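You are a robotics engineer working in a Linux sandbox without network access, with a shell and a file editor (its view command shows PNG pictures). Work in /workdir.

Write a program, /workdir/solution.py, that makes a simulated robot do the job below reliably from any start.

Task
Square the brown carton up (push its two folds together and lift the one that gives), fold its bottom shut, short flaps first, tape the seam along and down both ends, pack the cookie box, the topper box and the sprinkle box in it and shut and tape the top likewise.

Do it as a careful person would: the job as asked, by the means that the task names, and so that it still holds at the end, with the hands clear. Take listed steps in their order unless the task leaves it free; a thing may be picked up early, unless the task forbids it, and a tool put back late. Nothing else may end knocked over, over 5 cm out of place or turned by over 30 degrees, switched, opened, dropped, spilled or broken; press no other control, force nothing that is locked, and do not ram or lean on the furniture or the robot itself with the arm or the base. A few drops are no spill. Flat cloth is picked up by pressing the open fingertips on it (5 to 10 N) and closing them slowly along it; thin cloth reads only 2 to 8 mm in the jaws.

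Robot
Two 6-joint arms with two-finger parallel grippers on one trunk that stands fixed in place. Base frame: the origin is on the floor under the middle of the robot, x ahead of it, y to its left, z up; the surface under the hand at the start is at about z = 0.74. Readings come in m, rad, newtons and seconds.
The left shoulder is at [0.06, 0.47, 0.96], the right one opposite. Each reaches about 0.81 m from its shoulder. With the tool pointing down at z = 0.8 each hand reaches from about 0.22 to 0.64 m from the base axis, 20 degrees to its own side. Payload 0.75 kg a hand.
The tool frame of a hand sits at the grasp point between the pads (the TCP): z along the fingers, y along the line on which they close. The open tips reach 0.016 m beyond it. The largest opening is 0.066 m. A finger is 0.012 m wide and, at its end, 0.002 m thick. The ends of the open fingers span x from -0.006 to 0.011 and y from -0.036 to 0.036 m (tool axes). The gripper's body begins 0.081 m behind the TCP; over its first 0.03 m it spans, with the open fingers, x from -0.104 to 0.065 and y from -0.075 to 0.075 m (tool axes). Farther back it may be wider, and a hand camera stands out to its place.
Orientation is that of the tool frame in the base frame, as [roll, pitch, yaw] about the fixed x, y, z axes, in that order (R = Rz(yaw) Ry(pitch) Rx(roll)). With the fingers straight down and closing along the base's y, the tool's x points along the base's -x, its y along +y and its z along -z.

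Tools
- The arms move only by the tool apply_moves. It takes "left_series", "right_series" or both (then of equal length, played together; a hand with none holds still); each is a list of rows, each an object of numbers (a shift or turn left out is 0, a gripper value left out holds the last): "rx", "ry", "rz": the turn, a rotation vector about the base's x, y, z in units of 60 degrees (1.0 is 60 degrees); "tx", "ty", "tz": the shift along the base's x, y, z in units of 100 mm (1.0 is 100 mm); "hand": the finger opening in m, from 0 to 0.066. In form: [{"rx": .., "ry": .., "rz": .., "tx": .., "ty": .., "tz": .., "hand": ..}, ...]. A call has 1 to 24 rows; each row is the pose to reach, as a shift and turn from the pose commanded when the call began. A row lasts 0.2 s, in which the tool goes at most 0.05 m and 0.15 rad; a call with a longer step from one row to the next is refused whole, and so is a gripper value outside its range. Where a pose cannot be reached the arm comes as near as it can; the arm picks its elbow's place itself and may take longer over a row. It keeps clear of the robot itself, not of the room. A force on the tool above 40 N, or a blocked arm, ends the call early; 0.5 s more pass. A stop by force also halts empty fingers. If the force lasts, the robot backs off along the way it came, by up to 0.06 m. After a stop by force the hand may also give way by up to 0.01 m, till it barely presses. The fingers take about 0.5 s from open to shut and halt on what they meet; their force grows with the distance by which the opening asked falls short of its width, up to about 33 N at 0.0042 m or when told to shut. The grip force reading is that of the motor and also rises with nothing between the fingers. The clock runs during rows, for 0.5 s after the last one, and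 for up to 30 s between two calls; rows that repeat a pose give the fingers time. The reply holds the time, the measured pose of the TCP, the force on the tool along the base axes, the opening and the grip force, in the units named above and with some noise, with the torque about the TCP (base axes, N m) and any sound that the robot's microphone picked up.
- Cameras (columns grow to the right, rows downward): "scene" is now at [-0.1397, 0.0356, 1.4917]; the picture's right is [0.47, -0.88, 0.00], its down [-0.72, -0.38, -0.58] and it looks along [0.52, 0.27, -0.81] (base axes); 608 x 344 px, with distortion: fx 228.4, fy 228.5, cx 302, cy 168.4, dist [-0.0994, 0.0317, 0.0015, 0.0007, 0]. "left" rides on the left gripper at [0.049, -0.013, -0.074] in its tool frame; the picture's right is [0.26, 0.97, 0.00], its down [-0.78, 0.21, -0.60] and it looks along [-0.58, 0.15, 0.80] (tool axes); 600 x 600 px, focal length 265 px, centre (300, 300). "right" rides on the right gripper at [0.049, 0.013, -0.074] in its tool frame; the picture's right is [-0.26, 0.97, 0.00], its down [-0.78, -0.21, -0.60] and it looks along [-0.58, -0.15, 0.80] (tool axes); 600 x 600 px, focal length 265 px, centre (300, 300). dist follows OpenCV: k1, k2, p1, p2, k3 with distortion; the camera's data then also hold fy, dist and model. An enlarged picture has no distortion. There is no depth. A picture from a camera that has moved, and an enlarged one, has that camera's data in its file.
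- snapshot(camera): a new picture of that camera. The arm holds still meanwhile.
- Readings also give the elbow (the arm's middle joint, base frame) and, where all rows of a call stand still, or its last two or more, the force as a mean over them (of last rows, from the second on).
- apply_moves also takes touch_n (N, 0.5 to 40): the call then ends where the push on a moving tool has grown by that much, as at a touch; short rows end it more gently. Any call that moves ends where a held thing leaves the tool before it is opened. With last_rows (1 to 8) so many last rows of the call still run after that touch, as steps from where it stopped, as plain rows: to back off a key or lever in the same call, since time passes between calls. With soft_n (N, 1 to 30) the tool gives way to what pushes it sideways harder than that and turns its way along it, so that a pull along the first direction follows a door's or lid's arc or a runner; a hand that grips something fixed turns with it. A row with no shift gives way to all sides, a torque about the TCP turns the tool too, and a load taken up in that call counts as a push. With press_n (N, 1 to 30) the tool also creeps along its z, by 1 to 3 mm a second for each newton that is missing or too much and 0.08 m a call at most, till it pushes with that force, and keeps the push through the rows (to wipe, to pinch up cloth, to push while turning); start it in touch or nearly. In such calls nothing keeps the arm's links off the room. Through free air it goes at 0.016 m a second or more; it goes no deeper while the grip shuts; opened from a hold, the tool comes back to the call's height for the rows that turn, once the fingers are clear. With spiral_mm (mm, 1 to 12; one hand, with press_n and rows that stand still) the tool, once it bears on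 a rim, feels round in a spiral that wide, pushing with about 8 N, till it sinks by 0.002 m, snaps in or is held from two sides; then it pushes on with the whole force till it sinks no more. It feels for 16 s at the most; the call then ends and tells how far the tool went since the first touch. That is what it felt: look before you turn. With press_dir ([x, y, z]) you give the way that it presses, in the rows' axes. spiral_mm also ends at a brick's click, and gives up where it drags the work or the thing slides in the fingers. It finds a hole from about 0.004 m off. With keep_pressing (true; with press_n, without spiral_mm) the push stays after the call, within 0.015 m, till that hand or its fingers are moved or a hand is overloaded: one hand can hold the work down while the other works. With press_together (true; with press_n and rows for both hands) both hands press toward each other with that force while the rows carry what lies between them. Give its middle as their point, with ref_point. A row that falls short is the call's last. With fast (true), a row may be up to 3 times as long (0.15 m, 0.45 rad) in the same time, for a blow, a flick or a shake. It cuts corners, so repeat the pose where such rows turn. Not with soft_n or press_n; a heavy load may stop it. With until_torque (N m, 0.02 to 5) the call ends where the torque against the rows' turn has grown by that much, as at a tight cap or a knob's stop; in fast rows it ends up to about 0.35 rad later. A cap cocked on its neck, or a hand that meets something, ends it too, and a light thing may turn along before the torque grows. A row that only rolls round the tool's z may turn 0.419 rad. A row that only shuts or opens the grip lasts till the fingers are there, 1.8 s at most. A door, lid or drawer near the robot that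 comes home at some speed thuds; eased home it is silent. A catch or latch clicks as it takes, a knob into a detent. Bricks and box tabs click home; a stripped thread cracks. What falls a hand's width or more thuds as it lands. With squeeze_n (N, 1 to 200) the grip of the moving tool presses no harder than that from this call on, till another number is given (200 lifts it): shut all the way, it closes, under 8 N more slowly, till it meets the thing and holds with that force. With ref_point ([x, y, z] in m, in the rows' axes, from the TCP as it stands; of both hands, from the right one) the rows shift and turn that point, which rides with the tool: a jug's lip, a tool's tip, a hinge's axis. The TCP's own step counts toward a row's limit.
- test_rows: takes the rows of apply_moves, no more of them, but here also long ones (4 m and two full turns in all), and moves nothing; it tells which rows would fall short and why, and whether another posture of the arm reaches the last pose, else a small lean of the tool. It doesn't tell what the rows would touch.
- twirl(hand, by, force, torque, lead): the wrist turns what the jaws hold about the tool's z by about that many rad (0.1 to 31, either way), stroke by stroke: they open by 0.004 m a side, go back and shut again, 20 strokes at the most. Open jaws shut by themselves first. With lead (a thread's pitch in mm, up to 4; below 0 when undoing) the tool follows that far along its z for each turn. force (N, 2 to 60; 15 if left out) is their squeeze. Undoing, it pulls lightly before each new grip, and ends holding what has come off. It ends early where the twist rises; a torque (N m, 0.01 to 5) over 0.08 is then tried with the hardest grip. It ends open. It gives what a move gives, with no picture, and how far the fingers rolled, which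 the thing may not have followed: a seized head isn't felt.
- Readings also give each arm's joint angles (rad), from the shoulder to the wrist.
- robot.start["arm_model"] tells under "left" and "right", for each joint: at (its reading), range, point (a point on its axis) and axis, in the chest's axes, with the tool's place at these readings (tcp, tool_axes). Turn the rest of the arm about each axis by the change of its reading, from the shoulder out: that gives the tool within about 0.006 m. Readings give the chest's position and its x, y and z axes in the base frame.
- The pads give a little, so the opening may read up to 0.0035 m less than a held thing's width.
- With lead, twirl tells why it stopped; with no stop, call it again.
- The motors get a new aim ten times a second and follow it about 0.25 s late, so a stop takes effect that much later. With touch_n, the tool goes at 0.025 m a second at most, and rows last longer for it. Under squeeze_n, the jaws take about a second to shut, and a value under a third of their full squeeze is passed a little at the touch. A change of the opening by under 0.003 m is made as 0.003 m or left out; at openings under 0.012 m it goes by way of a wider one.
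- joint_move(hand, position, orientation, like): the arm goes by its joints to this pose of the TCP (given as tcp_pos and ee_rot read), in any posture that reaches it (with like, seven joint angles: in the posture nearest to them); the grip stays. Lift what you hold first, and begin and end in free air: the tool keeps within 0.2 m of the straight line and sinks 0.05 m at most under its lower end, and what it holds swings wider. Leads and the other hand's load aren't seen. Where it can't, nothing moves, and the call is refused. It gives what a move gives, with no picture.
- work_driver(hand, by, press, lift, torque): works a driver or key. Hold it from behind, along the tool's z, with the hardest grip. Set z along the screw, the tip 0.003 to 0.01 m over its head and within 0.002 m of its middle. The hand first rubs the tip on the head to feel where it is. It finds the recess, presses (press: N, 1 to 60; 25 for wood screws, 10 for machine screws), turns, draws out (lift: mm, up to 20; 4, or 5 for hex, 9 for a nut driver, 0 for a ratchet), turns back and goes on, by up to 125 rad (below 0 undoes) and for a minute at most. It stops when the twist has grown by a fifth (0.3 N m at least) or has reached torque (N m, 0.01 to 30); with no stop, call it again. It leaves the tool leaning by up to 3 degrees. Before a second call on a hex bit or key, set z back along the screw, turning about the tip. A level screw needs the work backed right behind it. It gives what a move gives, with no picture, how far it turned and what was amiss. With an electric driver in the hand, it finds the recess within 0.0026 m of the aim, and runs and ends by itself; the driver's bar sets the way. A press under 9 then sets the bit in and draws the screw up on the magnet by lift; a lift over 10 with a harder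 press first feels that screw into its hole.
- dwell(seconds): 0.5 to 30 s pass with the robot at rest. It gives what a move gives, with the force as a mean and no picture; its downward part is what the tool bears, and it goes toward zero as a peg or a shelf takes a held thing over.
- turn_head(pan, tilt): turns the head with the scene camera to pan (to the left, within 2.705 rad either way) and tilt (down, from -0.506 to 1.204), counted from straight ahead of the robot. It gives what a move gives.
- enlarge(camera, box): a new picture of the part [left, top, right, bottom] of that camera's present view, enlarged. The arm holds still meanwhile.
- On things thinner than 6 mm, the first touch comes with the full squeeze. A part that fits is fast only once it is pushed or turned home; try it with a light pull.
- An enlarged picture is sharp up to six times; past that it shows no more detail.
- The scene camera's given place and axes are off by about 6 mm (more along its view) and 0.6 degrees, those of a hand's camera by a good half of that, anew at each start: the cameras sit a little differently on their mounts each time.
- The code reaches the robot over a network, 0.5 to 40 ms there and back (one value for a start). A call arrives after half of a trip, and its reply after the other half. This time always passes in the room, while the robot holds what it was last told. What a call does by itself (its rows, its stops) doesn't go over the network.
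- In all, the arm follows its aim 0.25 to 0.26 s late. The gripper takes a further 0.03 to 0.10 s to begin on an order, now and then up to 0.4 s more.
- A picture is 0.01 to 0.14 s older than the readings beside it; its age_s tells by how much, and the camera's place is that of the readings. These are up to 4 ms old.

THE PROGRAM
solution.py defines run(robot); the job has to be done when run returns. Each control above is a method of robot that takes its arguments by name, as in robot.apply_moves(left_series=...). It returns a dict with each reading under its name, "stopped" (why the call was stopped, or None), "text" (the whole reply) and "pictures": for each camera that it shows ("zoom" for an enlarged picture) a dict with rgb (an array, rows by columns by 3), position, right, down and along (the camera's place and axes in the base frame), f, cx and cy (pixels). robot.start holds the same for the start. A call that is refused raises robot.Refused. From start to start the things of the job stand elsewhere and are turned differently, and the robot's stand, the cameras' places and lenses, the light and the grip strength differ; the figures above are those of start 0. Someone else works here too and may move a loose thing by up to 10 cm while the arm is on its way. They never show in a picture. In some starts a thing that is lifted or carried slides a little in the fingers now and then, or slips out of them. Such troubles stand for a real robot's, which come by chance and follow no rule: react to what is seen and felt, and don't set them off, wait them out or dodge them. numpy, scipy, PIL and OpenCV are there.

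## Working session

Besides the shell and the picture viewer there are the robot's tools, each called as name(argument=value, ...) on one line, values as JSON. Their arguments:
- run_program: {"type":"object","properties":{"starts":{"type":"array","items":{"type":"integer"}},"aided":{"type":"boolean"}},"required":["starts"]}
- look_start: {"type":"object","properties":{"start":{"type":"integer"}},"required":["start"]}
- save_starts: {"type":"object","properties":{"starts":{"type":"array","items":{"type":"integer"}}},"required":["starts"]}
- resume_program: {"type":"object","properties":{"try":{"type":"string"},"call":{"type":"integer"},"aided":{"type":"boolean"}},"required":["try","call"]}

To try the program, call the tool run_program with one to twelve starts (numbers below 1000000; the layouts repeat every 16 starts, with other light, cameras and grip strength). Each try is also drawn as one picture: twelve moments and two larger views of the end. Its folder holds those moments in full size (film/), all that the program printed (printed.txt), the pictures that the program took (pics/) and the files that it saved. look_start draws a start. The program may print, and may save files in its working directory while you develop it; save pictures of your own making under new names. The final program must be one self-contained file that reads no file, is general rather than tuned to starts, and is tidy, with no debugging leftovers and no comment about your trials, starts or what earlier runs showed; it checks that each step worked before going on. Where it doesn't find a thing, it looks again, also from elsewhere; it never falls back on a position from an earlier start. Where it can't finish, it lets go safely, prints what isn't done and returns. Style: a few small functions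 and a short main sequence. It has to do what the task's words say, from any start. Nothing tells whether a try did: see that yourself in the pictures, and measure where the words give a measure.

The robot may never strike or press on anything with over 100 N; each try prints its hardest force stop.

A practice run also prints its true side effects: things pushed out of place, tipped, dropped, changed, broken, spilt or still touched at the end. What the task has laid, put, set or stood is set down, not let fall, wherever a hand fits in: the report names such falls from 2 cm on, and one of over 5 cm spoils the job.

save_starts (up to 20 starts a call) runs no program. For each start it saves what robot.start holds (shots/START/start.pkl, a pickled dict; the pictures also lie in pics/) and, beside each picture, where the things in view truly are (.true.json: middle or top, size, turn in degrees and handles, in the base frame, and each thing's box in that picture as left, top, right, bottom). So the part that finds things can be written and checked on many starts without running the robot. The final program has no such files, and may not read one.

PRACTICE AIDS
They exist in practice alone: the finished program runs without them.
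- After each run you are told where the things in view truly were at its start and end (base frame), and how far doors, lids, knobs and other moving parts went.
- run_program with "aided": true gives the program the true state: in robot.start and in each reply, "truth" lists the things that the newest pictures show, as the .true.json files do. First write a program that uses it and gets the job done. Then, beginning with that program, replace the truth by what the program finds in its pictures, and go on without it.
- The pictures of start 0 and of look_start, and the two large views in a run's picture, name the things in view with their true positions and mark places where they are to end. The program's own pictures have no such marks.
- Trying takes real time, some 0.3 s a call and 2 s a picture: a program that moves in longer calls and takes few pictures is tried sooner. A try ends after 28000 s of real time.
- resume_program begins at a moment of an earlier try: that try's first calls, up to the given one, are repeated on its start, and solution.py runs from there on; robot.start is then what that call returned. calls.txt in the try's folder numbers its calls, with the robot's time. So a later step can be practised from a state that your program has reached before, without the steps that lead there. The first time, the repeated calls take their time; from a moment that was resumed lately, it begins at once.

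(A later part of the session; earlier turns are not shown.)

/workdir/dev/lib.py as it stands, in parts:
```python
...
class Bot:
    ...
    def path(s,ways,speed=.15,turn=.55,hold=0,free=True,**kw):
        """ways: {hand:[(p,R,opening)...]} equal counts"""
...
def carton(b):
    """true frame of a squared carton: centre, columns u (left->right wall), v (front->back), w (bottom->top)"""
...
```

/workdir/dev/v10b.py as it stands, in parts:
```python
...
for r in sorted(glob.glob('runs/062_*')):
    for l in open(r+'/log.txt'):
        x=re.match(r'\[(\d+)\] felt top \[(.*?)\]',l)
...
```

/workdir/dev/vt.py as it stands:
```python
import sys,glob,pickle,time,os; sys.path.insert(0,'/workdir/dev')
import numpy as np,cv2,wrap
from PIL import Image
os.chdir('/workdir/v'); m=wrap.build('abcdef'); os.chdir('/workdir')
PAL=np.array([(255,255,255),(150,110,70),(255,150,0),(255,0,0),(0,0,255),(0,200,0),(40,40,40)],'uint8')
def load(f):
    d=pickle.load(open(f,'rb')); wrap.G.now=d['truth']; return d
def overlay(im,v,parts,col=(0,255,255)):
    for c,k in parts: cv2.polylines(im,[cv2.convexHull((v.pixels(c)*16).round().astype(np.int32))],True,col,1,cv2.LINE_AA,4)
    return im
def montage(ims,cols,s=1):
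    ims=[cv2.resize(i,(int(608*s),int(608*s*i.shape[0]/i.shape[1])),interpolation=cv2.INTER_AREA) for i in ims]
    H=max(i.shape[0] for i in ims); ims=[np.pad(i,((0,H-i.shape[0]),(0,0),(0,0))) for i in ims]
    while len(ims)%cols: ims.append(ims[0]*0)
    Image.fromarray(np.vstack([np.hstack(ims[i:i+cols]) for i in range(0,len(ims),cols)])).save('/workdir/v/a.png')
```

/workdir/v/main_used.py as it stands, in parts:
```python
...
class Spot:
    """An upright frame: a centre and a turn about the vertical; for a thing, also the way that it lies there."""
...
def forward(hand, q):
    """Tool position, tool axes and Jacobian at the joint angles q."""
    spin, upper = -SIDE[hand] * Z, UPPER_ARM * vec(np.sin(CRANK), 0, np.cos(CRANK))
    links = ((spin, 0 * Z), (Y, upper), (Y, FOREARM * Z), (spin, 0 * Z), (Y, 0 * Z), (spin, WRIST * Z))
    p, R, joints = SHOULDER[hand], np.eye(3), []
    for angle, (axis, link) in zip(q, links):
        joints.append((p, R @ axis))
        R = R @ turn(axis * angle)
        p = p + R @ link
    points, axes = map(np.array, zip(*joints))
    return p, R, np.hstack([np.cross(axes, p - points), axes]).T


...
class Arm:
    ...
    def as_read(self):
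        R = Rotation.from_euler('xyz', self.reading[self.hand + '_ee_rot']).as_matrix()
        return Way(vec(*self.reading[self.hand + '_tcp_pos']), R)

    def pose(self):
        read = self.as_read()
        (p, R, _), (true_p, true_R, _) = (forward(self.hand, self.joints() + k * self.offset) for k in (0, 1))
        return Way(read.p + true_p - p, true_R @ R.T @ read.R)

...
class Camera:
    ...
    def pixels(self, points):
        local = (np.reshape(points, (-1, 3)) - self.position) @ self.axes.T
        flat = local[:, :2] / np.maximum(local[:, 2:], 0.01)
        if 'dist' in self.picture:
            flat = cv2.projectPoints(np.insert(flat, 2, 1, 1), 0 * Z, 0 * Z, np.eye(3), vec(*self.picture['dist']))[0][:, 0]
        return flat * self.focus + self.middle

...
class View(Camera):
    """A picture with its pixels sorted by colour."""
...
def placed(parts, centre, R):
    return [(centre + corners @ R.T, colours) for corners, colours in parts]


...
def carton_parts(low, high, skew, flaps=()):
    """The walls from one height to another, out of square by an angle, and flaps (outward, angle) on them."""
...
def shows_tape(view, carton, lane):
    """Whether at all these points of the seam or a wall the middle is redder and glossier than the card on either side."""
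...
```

View /workdir/v/a.png

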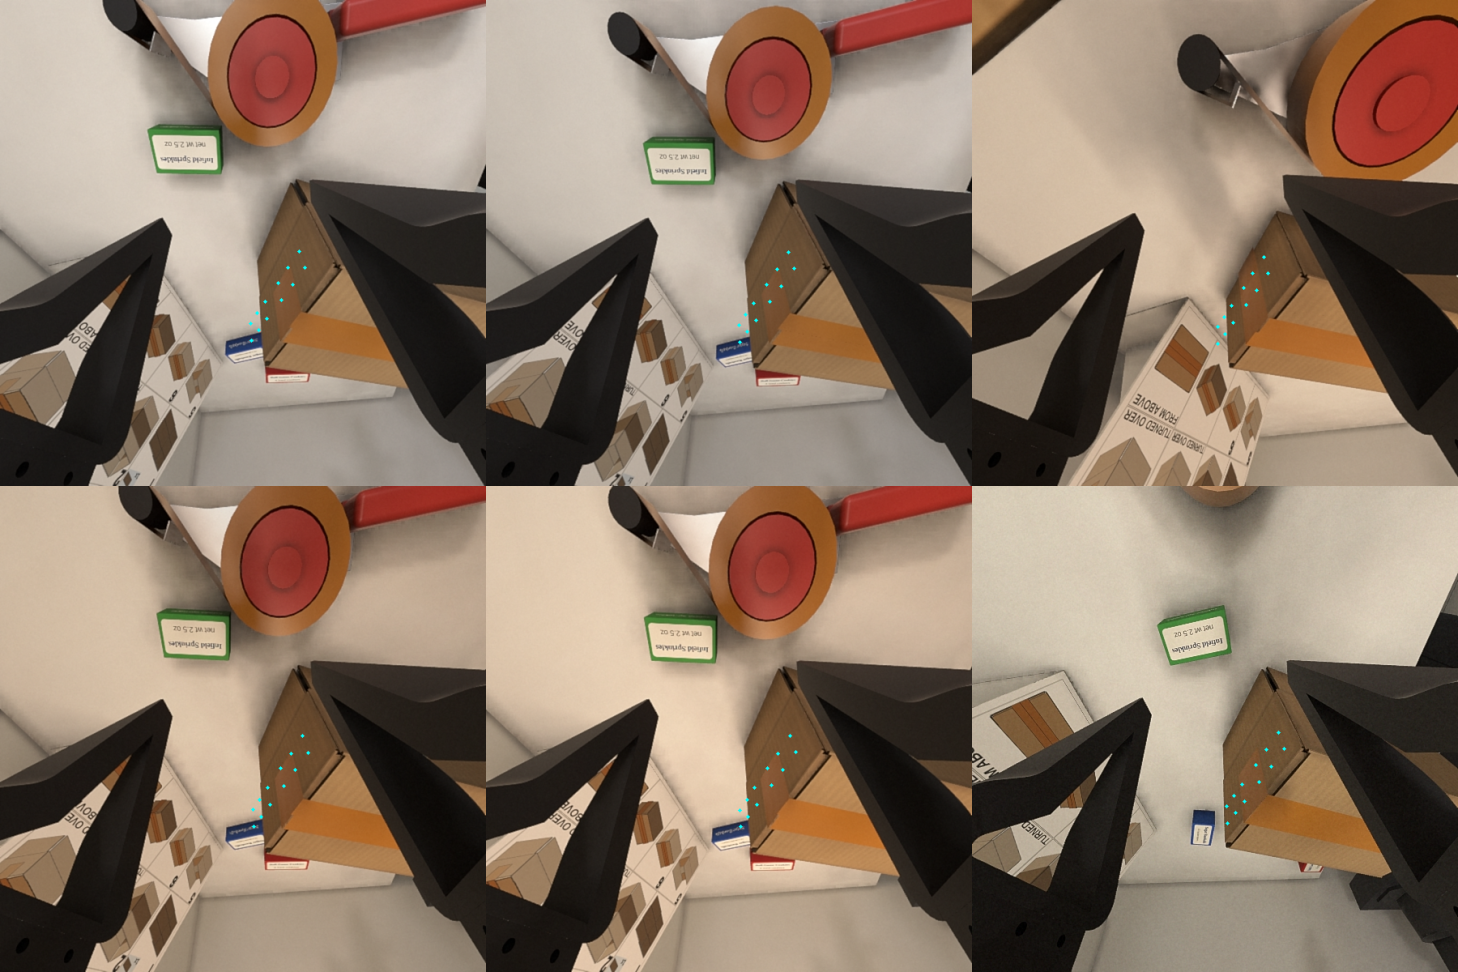

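```bash
cd /workdir; cat > /tmp/q2.py <<'E'
import sys,re; sys.path.insert(0,'/workdir/dev')
from vt import *
from multiprocessing import Pool
def hv(d):
    a=m.Arm('right',d['read']); a.offset=d['off']['right']; read,true=a.as_read(),a.pose(); R=true.R@read.R.T; p=d['pic']
    return m.View({**p,'position':true.p+R@(p['position']-read.p),**{k:R@p[k] for k in('right','down','along')}},d['mount']['right'])
def refit(view,carton):
    parts=m.carton_parts(m.TABLE-carton.c[2],m.LID,0)+m.carton_parts(m.LID,m.LID,0)
    (x,y,z,yaw),q=view.fit(lambda x,y,z,yaw:m.placed(parts,m.vec(x,y,z),m.rot(m.Z,yaw)),[(*carton.c,carton.yaw)],(.005,.005,.005,2),edges=3,held_back=(15,15,30,30))
    return m.Spot(m.vec(x,y,z),yaw),q
def job(f):
    d=load(f); v=hv(d); c=m.Spot(*d['at']['carton']); k,q=refit(v,c); im=d['pic']['rgb'].copy(); out=[]
    m.seen=lambda b,n,val,q:out.append(np.round(val*100).astype(int))
    lane=np.linspace(.016,.037,4)[:,None]*m.Z+m.END*m.X
    m.shows_tape(v,c,lane); m.shows_tape(v,k,lane)
    for z in (.016,.037):
        for y in (-.06,-.038,-.016,.016,.038,.06): cv2.circle(im,tuple(map(int,v.pixels(k.at(m.END,y,z))[0])),2,(0,255,255),-1)
    return f'{f[5:16]} {f.split("/")[-1][:9]} {out[0]} -> {out[1]} {np.round((k.c-c.c)@c.R*1000).astype(int)} {k.yaw-c.yaw:.1f} q{q:.2f}',im[200:500,250:550],abs(out[0].min()-out[1].min())
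fs=[]
for r in sorted(glob.glob('runs/07[13]_*')):
    ns=sorted({int(re.search(r'see\[(\d+)',l)[1]) for l in open(r+'/log.txt') if 'tape@' in l})
    fs+=[glob.glob(f'{r}/see/{n-1:03d}_*.pkl')[0] for n in ns]
t=time.time(); R=Pool(2).map(job,fs); print((time.time()-t)/len(fs)*2)
for o,_,_ in R: print(re.sub(' +',' ',o))
R.sort(key=lambda r:-r[2]); montage([r[1] for r in R[:24:2]+R[24::7]][:18],6,.4)
E
python /tmp/q2.py
```

```text
0.2825901243421767
071_start13 172_tape_ [10 11 11 12] -> [11 11 11 13] [-13 -7 6] 2.1 q0.98
071_start13 216_tape_ [ 8 9 10 11] -> [11 12 11 13] [-13 -7 6] 2.5 q0.98
071_start13 260_tape_ [ 8 9 10 11] -> [10 11 11 13] [-13 -9 7] 2.9 q0.98
071_start13 304_tape_ [ 8 10 10 11] -> [11 12 12 13] [-16 -2 3] 2.7 q0.96
071_start24 176_tape_ [9 9 9 9] -> [ 9 9 9 10] [-11 7 0] 0.9 q0.91
071_start24 216_tape_ [10 9 9 10] -> [ 9 9 10 15] [-10 3 4] -1.5 q0.95
071_start24 410_tape2 [11 11 11 12] -> [11 10 11 13] [-9 4 1] -3.8 q0.98
071_start24 453_tape2 [12 11 11 11] -> [11 11 11 13] [-8 2 2] -3.9 q0.98
071_start29 170_tape_ [11 10 11 11] -> [ 9 10 11 13] [ -5 3 -10] -0.8 q0.97
071_start29 362_tape2 [12 12 11 13] -> [11 11 12 12] [-4 -6 -8] -1.6 q0.97
071_start39 182_tape_ [10 10 10 10] -> [10 10 10 10] [-1 1 3] 1.0 q0.99
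071_start39 415_tape2 [10 10 10 9] -> [10 10 9 10] [-4 3 2] 1.6 q0.89
071_start42 204_tape_ [11 12 11 11] -> [12 11 12 14] [-10 1 3] 0.2 q0.97
071_start42 265_tape_ [11 11 11 12] -> [11 11 12 14] [-10 1 4] 0.1 q0.97
071_start42 467_tape2 [13 13 11 12] -> [12 12 12 13] [-10 1 2] -2.9 q0.99
071_start44 166_tape_ [11 11 11 11] -> [10 11 11 11] [-4 -5 0] 0.5 q0.99
071_start44 360_tape2 [13 13 12 12] -> [13 12 12 12] [-10 -1 -2] 0.0 q0.99
071_start47 166_tape_ [10 11 11 11] -> [11 11 11 13] [-5 4 0] -0.3 q0.98
071_start47 367_tape2 [12 12 12 12] -> [13 12 12 13] [-8 4 0] -1.7 q0.99
071_start50 186_tape_ [10 10 10 10] -> [10 10 11 11] [-5 0 2] 1.5 q0.94
071_start50 226_tape_ [10 10 10 11] -> [10 10 11 11] [-6 2 1] 1.7 q0.93
071_start50 272_tape_ [10 10 10 11] -> [10 10 11 11] [-6 1 1] 1.4 q0.94
071_start50 318_tape_ [10 10 11 11] -> [10 10 11 11] [-5 -6 5] 0.6 q0.98
071_start51 178_tape_ [13 12 13 13] -> [12 12 12 13] [-4 7 -1] -0.7 q0.99
071_start51 372_tape2 [13 12 12 12] -> [13 13 12 13] [-6 8 -3] -1.3 q0.91
071_start52 172_tape_ [10 10 11 11] -> [11 10 11 12] [-6 1 2] -0.2 q0.99
071_start52 427_tape2 [12 12 12 12] -> [12 12 12 13] [-9 -1 -1] -0.7 q0.99
071_start53 174_tape_ [ 9 9 10 9] -> [10 10 10 11] [-11 2 1] -0.6 q0.96
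071_start53 368_tape2 [10 11 11 11] -> [11 11 11 13] [-10 1 -1] -2.4 q0.98
071_start54 172_tape_ [11 11 11 11] -> [10 11 11 13] [-11 -1 0] 0.2 q0.98
071_start54 417_tape2 [14 13 12 12] -> [12 11 11 11] [-8 -6 0] -1.0 q0.99
073_start13 179_tape_ [-2 2 5 6] -> [10 10 11 12] [-16 -8 6] 2.9 q0.97
073_start13 220_tape_ [5 6 8 8] -> [10 10 11 12] [-15 -6 5] 3.3 q0.97
073_start13 418_tape2 [-5 -2 -1 0] -> [11 12 12 14] [-18 -6 4] 0.8 q0.98
073_start13 460_tape2 [-5 -1 0 0] -> [12 12 13 14] [-16 -12 6] 0.5 q0.99
073_start13 501_tape2 [-3 -1 0 0] -> [12 12 13 15] [-16 -8 5] 1.4 q0.98
073_start13 542_tape2 [-4 -2 -2 -3] -> [12 12 12 14] [-18 -8 5] 1.6 q0.97
073_start24 212_tape_ [ 9 9 10 10] -> [10 9 10 11] [-9 4 3] 1.9 q0.93
073_start24 413_tape2 [12 12 11 12] -> [12 11 11 13] [-10 2 2] -3.2 q0.98
073_start24 457_tape2 [11 11 11 11] -> [10 11 10 12] [-9 2 2] -3.3 q0.98
073_start39 183_tape_ [ 9 10 10 10] -> [10 10 10 11] [-10 2 1] 2.0 q0.98
073_start39 381_tape2 [11 11 11 12] -> [10 10 10 12] [-9 1 1] -1.9 q0.99
073_start39 425_tape2 [11 12 12 12] -> [10 10 11 12] [-10 2 0] -1.2 q0.99
073_start46 183_tape_ [11 12 11 12] -> [11 12 12 13] [-2 -5 2] -0.8 q0.98
073_start46 383_tape2 [13 14 13 13] -> [13 13 13 14] [-6 -7 2] -2.1 q0.96
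073_start48 181_tape_ [11 12 12 11] -> [11 12 11 12] [-8 -2 6] 1.1 q0.98
073_start48 383_tape2 [14 14 13 13] -> [14 13 13 14] [-12 4 2] -0.0 q0.98
073_start50 178_tape_ [10 10 10 11] -> [10 10 10 11] [-6 -4 5] 0.7 q0.96
073_start50 377_tape2 [13 14 13 13] -> [12 13 12 13] [-9 2 0] 0.2 q0.93
073_start52 177_tape_ [11 11 11 11] -> [11 11 11 13] [-6 4 1] -0.6 q0.98
073_start52 392_tape2 [12 12 11 11] -> [12 11 11 13] [-8 2 0] -1.4 q0.99
073_start57 171_tape_ [10 10 10 10] -> [10 10 10 12] [-6 2 5] -0.6 q0.97
073_start57 375_tape2 [12 11 11 11] -> [11 11 11 12] [-6 -2 5] -2.5 q0.98
073_start58 189_tape_ [11 11 11 11] -> [11 10 11 13] [-4 9 3] -2.4 q0.99
073_start58 383_tape2 [12 12 11 11] -> [12 11 11 11] [-3 7 1] -3.2 q0.98
073_start60 174_tape_ [12 12 12 12] -> [12 12 12 13] [-9 -1 -4] 1.1 q0.99
073_start60 390_tape2 [13 13 12 12] -> [13 12 12 14] [-8 -6 -1] -0.2 q0.99
073_start61 173_tape_ [-2 1 2 3] -> [11 11 12 14] [-16 -11 6] 3.8 q0.98
073_start61 213_tape_ [-2 0 1 3] -> [11 11 12 14] [-16 -10 6] 4.0 q0.98
073_start61 253_tape_ [0 2 3 4] -> [11 12 12 14] [-15 -10 7] 4.0 q0.98
073_start61 293_tape_ [-2 1 2 3] -> [11 12 12 14] [-16 -9 5] 4.1 q0.99
073_start63 172_tape_ [11 11 11 11] -> [11 11 12 14] [-9 -7 11] 0.8 q0.97
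073_start63 380_tape2 [13 13 12 11] -> [12 12 11 12] [-9 -2 8] -2.3 q0.99
```

View /workdir/v/a.png

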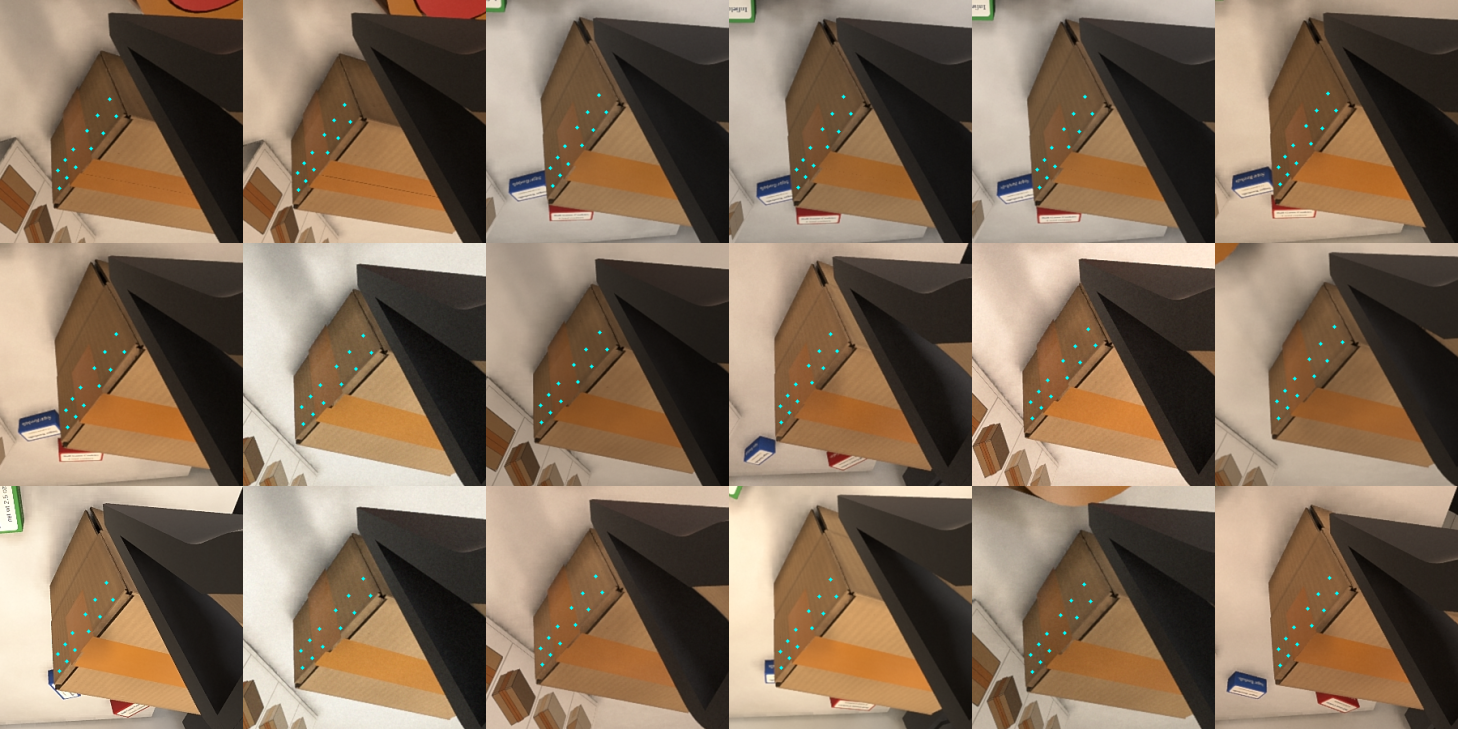

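```bash
cd /workdir; ls; wc -l src/*; cat dev/sol_main.py; ls runs | tail -15
```

```text
dev
pics
runs
shots
solution.py
src
src_062
src_068
src_071
st
start0
v
  327 src/a_core.py
   22 src/b_things.py
  454 src/c_see.py
  416 src/d_steps.py
  322 src/e_tape.py
  219 src/f_top.py
   60 src/g_main.py
 1820 total
import sys; sys.path.insert(0,'/workdir/dev')
import wrap,warnings
warnings.filterwarnings('ignore')
STOP='end'
DISPLACE={52:'sprinkle',60:'splay'}
NAMES='survey open stand tuck shut tape gun flip upright splay cookie topper sprinkle shut2 slide tape2 gun2'.split()
def run(robot):
    m=wrap.build('abcdefg'); wrap.hook(m)
    def att(n,f,*a):
        def g(b):
            if DISPLACE.get(wrap.startno())==n:
                p=m.packing_place(b); m.attempt(b,m.bring,m.Spot(p.c+m.vec(0,-.03,0),-45),.03,8,'upright'); print('displaced')
            if not m.attempt(b,f,*a): b.holding=False; m.attempt(b,m.let_go); raise m.Trouble('gave up')
        return g
    wrap.play(robot,m,[(n,att(n,*s[1:])) for n,s in zip(NAMES,m.JOB)]+[('end',None)],STOP)
072_start24
072_start39
072_start51
073_start13
073_start24
073_start39
073_start46
073_start48
073_start50
073_start52
073_start57
073_start58
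073_start60
073_start61
073_start63
```

```bash
cd /workdir; cat src/a_core.py
```

```text
"""Square up a flat carton, shut and tape its bottom, pack three boxes in it, shut and tape its top."""
import re
from collections import namedtuple
from copy import copy
from itertools import chain, product

import cv2
import numpy as np
from scipy.optimize import least_squares
from scipy.spatial.transform import Rotation

X, Y, Z = np.eye(3)
SIDE = {'left': 1, 'right': -1}
TABLE = 0.74


class Trouble(Exception):
    """A step did not go as it should."""


# ---------------------------------------------------------------- geometry (m, degrees)

def vec(*values):
    return np.array(values, float)


def unit(v):
    return v / np.linalg.norm(v)


def sin(degrees):
    return np.sin(np.radians(degrees))


def cos(degrees):
    return np.cos(np.radians(degrees))


def heading(v):
    return np.degrees(np.arctan2(v[1], v[0]))


def wrap(degrees, period=360):
    return (degrees + period / 2) % period - period / 2


def turn(rotvec):
    return cv2.Rodrigues(np.asarray(rotvec, float))[0]


def rot(axis, degrees):
    return turn(axis * np.radians(degrees))


def rotvec(R):
    return Rotation.from_matrix(R).as_rotvec()


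class Spot:
    """An upright frame: a centre and a turn about the vertical; for a thing, also the way that it lies there."""

    def __init__(self, centre, yaw, lie=0):
        self.c, self.yaw, self.R, self.lie = np.array(centre, float), yaw, rot(Z, yaw), lie

    def at(self, x, y, z=0.0):
        return self.c + self.R @ vec(x, y, z)

    def toward(self, other, share):
        return Spot(self.c + share * (other.c - self.c), self.yaw + share * wrap(other.yaw - self.yaw))

    def near(self, other, distance, degrees):
        return np.linalg.norm((other.c - self.c)[:2]) < distance and abs(wrap(other.yaw - self.yaw)) < degrees


# ---------------------------------------------------------------- the arms

SHOULDER = {hand: vec(0.06, 0.47 * side, 0.96) for hand, side in SIDE.items()}
UPPER_ARM, FOREARM, WRIST, CRANK = 0.3059, 0.3, 0.1997, 0.1974
JOINT_RANGE = np.array([[-3.054, 3.054], [-1.815, 1.2217], [0.035, 3.107],
                        [-3.054, 3.054], [-1.8326, 2.199], [-3.054, 3.054]])
STIFFNESS = vec(90, 300, 250, 40, 70, 20)       # N m per rad
DOWN = np.diag([-1.0, 1.0, -1.0])
FINGERTIP = 0.016
OPEN = 0.066

# A tool pose to reach, with the finger opening and the force and torque that the tool is to exert there.
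Way = namedtuple('Way', 'p R gap load', defaults=(None, np.zeros(6)))


def forward(hand, q):
    """Tool position, tool axes and Jacobian at the joint angles q."""
    spin, upper = -SIDE[hand] * Z, UPPER_ARM * vec(np.sin(CRANK), 0, np.cos(CRANK))
    links = ((spin, 0 * Z), (Y, upper), (Y, FOREARM * Z), (spin, 0 * Z), (Y, 0 * Z), (spin, WRIST * Z))
    p, R, joints = SHOULDER[hand], np.eye(3), []
    for angle, (axis, link) in zip(q, links):
        joints.append((p, R @ axis))
        R = R @ turn(axis * angle)
        p = p + R @ link
    points, axes = map(np.array, zip(*joints))
    return p, R, np.hstack([np.cross(axes, p - points), axes]).T


def inverse(hand, p, R):
    """Joint angles for a tool pose: with the wrist bent down, and with it bent the other way."""
    s, wrist = -SIDE[hand], p - WRIST * R[:, 2] - SHOULDER[hand]
    d = min(np.linalg.norm(wrist), UPPER_ARM + FOREARM - 1e-4)
    waist, slope = np.arctan2(wrist[1], wrist[0]), np.arctan2(np.hypot(*wrist[:2]), wrist[2])
    upper = slope - np.arccos((UPPER_ARM ** 2 + d * d - FOREARM ** 2) / (2 * UPPER_ARM * d)) - CRANK
    fore = slope + np.arccos((FOREARM ** 2 + d * d - UPPER_ARM ** 2) / (2 * FOREARM * d))
    M = (turn(waist * Z) @ turn(fore * Y)).T @ R
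    twist, bend, roll = np.arctan2(M[1, 2], M[0, 2]), np.arccos(np.clip(M[2, 2], -1, 1)), np.arctan2(M[2, 1], -M[2, 0])
    arm = [s * waist, upper, fore - upper]
    return (vec(*arm, s * twist, bend, s * roll),
            vec(*arm, s * (twist - np.pi * np.sign(twist)), -bend, s * (roll - np.pi * np.sign(roll))))


def sag_and_friction(q):
    """How far each joint rests off its aim by the arm's weight, and how far it trails by friction."""
    fore = q[1] + q[2]
    tool = np.sin(fore) * np.cos(q[4]) + np.cos(fore) * np.sin(q[4]) * np.cos(q[3])
    sag = vec(0, 0.0162 * np.sin(q[1] + CRANK) + 0.0118 * np.sin(fore) + 0.002 * tool,
              0.0072 * np.sin(fore) + 0.0156 * tool, 0, 0, 0)
    return sag, vec(0.0037, 0, 0.0059, 0.0031, 0.0032, 0.009) + 0.63 * np.abs(sag)


def wrench(force, arm):
    return np.concatenate([force, np.cross(arm, force)])


def tip(point, R, gap=None, push=0 * Z):
    """The way that puts the fingertips on a point, pushing with a force."""
    reach = FINGERTIP * R[:, 2]
    return Way(point - reach, R, gap, wrench(push, reach))


def moved(way, shift, gap=None):
    """The same way shifted, without its load."""
    return Way(way.p + shift, way.R, way.gap if gap is None else gap)


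def between(a, b, share):
    return Way(a.p + share * (b.p - a.p), turn(share * rotvec(b.R @ a.R.T)) @ a.R, b.gap,
               a.load + share * (b.load - a.load))


def radius(hand, point):
    return np.linalg.norm((point - SHOULDER[hand])[:2])


def within_reach(hand, way):
    """The way, drawn towards the shoulder as far as it takes."""
    wrist = way.p - WRIST * way.R[:, 2] - SHOULDER[hand]
    room = np.sqrt(max(0.01, 0.575 ** 2 - wrist[2] ** 2))
    return moved(way, min(0, room / np.hypot(*wrist[:2]) - 1) * wrist * (1, 1, 0))


def outward(hand, point):
    """Tool axes that point down with the camera on the shoulder's side."""
    return rot(Z, heading(point - SHOULDER[hand])) @ DOWN


class Arm:
    """What one arm was told. Its aim leads the wanted pose by sag, friction and the load."""

    def __init__(self, hand, reading):
        self.hand, self.reading, self.offset = hand, reading, np.zeros(6)      # offset: true less read joint angles
        self.reset()

    def joints(self):
        return np.delete(self.reading[self.hand + '_joint angles'], 2)

    def as_read(self):
        R = Rotation.from_euler('xyz', self.reading[self.hand + '_ee_rot']).as_matrix()
        return Way(vec(*self.reading[self.hand + '_tcp_pos']), R)

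    def pose(self):
        read = self.as_read()
        (p, R, _), (true_p, true_R, _) = (forward(self.hand, self.joints() + k * self.offset) for k in (0, 1))
        return Way(read.p + true_p - p, true_R @ R.T @ read.R)

    def fingertip(self):
        now = self.pose()
        return now.p + FINGERTIP * now.R[:, 2]

    def gap(self):
        return self.reading[self.hand + '_grip_width']

    def lag(self):
        return self.want.p - self.pose().p

    def reset(self):
        self.want, self.aim = self.pose(), self.as_read()
        self.q, self.sense = self.joints() + self.offset, np.zeros(6)

    def lead(self, way, q=None):
        if q is None:
            q = min(inverse(self.hand, way.p, way.R), key=lambda other: np.abs(other - self.q).sum())
        self.sense, self.q = np.clip(self.sense + (q - self.q) / 0.003, -1, 1), q
        sag, friction = sag_and_friction(q)
        give = forward(self.hand, q)[2].T @ way.load / STIFFNESS
        return Way(*forward(self.hand, q - self.offset - sag + friction * self.sense + give)[:2])

    def rows(self, ways):
        """Rows for apply_moves through closely spaced ways."""
        start, rows, self.aims = self.aim, [], []
        for way in ways:
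            goal = self.lead(way)
            shift, twist = goal.p - self.aim.p, rotvec(goal.R @ self.aim.R.T)
            self.aim = Way(self.aim.p + shift * min(1, 0.0495 / (np.linalg.norm(shift) + 1e-9)),
                           turn(twist * min(1, 0.148 / (np.linalg.norm(twist) + 1e-9))) @ self.aim.R)
            self.aims.append(self.aim)
            values = [*(self.aim.p - start.p) * 10, *rotvec(self.aim.R @ start.R.T) / np.radians(60)]
            rows.append(dict(zip(('tx', 'ty', 'tz', 'rx', 'ry', 'rz'), map(float, values))))
            if way.gap is not None:
                rows[-1]['hand'] = float(way.gap)
        self.want = ways[-1]
        return rows

    def ended(self, row, way, short):
        """The rows ended early, at this way or short of it by a distance."""
        self.want, self.aim = way, self.aims[row - 1]
        self.aim = moved(self.aim, -short * unit(self.lag()))

    def learn(self):
        """After a move through free air, take most of the remaining error into the next aims."""
        now = self.pose()
        self.aim = Way(self.aim.p - 0.6 * self.lag(), turn(0.4 * rotvec(now.R @ self.want.R.T)) @ self.aim.R)


class Bench:
    """The robot and what it knows about the table."""

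    def __init__(self, robot):
        self.robot, self.heard, self.tries = robot, '', 0
        self.at, self.mount = {}, {camera: np.zeros(6) for camera in ('scene', *SIDE)}
        self.splay = 0              # how far the long top flaps stand outwards
        self.holding = False        # whether the left hand holds the flaps shut
        self.put_down = None        # how to put down what a hand carries
        self.arm = {hand: Arm(hand, robot.start) for hand in SIDE}

    def call(self, tool, **arguments):
        reply = getattr(self.robot, tool)(**arguments)
        if 'left_tcp_pos' in reply:
            self.heard += str(reply.get('heard') or '')
            for arm in self.arm.values():
                arm.reading = reply
        if reply['stopped']:
            for hand, arm in self.arm.items():
                if hand in (*re.findall('left|right', reply['stopped']), arguments.get('hand')) or hand + '_series' in arguments:
                    arm.reset()
            if 'left the tool' in reply['stopped']:
                self.put_down = None
            raise Trouble(reply['stopped'])
        return reply

    def play(self, steps, **options):
        """Play closely spaced ways for each hand named. A row that falls short ends a call, and the rest then follows."""
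        while count := min(24, len(next(iter(steps.values())))):
            reply = self.call('apply_moves', **options,
                              **{hand + '_series': self.arm[hand].rows(line[:count]) for hand, line in steps.items()})
            short = {key.split()[0]: re.findall(r'row (\d+): .*?short by ([0-9.]+) m', str(text))[-1]
                     for key, text in reply.items() if 'out of reach' in key and 'short by' in str(text)}
            if short:
                count = max(int(row) for row, _ in short.values())
                for hand, line in steps.items():
                    self.arm[hand].ended(count, line[count - 1], float(short.get(hand, (0, 0))[1]))
                if max(float(distance) for _, distance in short.values()) > 0.015:
                    for hand in short:
                        self.arm[hand].want = self.arm[hand].pose()
                    raise Trouble('a hand does not reach its place')
            steps = {hand: line[count:] for hand, line in steps.items()}

    def move(self, ways, speed=0.2, hold=0, touching=False):
        """Play one list of ways for each hand named, in step with one another."""
        steps = {hand: [self.arm[hand].want] for hand in ways}
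        for goals in zip(*ways.values()):
            legs = [(steps[hand][-1], goal) for hand, goal in zip(ways, goals)]
            count = max(max(np.linalg.norm(b.p - a.p) / (0.2 * speed), np.linalg.norm(rotvec(b.R @ a.R.T)) / 0.125,
                            np.linalg.norm((b.load - a.load)[:3]) / 4) for a, b in legs)
            count = max(1, int(np.ceil(count - 1e-6)))
            for hand, (a, b) in zip(ways, legs):
                steps[hand] += [between(a, b, (k + 1) / count) for k in range(count)]
        self.heard = ''
        self.play({hand: line[1:] + line[-1:] * hold for hand, line in steps.items()})
        if not touching:
            for hand in ways:
                self.arm[hand].learn()

    def go(self, hand, *ways, **how):
        self.move({hand: ways}, **how)

    def expect_near(self, distance, trouble, *hands):
        if any(np.linalg.norm(self.arm[hand].lag()) > distance for hand in hands or SIDE):
            raise Trouble(trouble)

    def both(self, ways_of, **how):
        self.move({hand: ways_of(hand) for hand in SIDE}, **how)

    def braced(self, hand, *ways, share=1.0, **how):
        """Move one hand while the other, where it is, takes up a share of the level part of the push."""
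        other = min(SIDE, key=hand.__eq__)
        still = self.arm[other].want
        self.move({hand: ways, other: [still._replace(load=vec(*-share * way.load[:2], *still.load[2:])) for way in ways]},
                  touching=True, **how)

    def grip(self, hand, gap, squeeze=200):
        self.play({hand: [self.arm[hand].want._replace(gap=gap)] * (3 if squeeze > 100 else 12)}, squeeze_n=squeeze)

    def jump(self, hand, way, wrist_up=False):
        """Go by the joints, which may change the way that the wrist is bent."""
        q, arm = inverse(hand, way.p, way.R)[wrist_up], self.arm[hand]
        aim = copy(arm).lead(way, q)
        self.call('joint_move', hand=hand, position=aim.p.tolist(), like=np.insert(q, 2, 0).tolist(),
                  orientation=Rotation.from_matrix(aim.R).as_euler('xyz').tolist())
        arm.want, arm.aim = way, arm.lead(way, q)

    def lift(self, height, hand):
        self.go(hand, within_reach(hand, moved(self.arm[hand].want, height * Z)))

    def park(self, *hands):
        """Take hands that are clear of the work out of the scene camera's view."""
        ways = {hand: [Way(vec(0.3, 0.4 * SIDE[hand], 1.04), DOWN)] for hand in hands or SIDE}
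        for hand in list(ways):
            if self.arm[hand].q[4] < 0 or abs(self.arm[hand].q[3]) > 1.7:
                self.jump(hand, *ways.pop(hand))
        if ways:
            self.move(ways)
```

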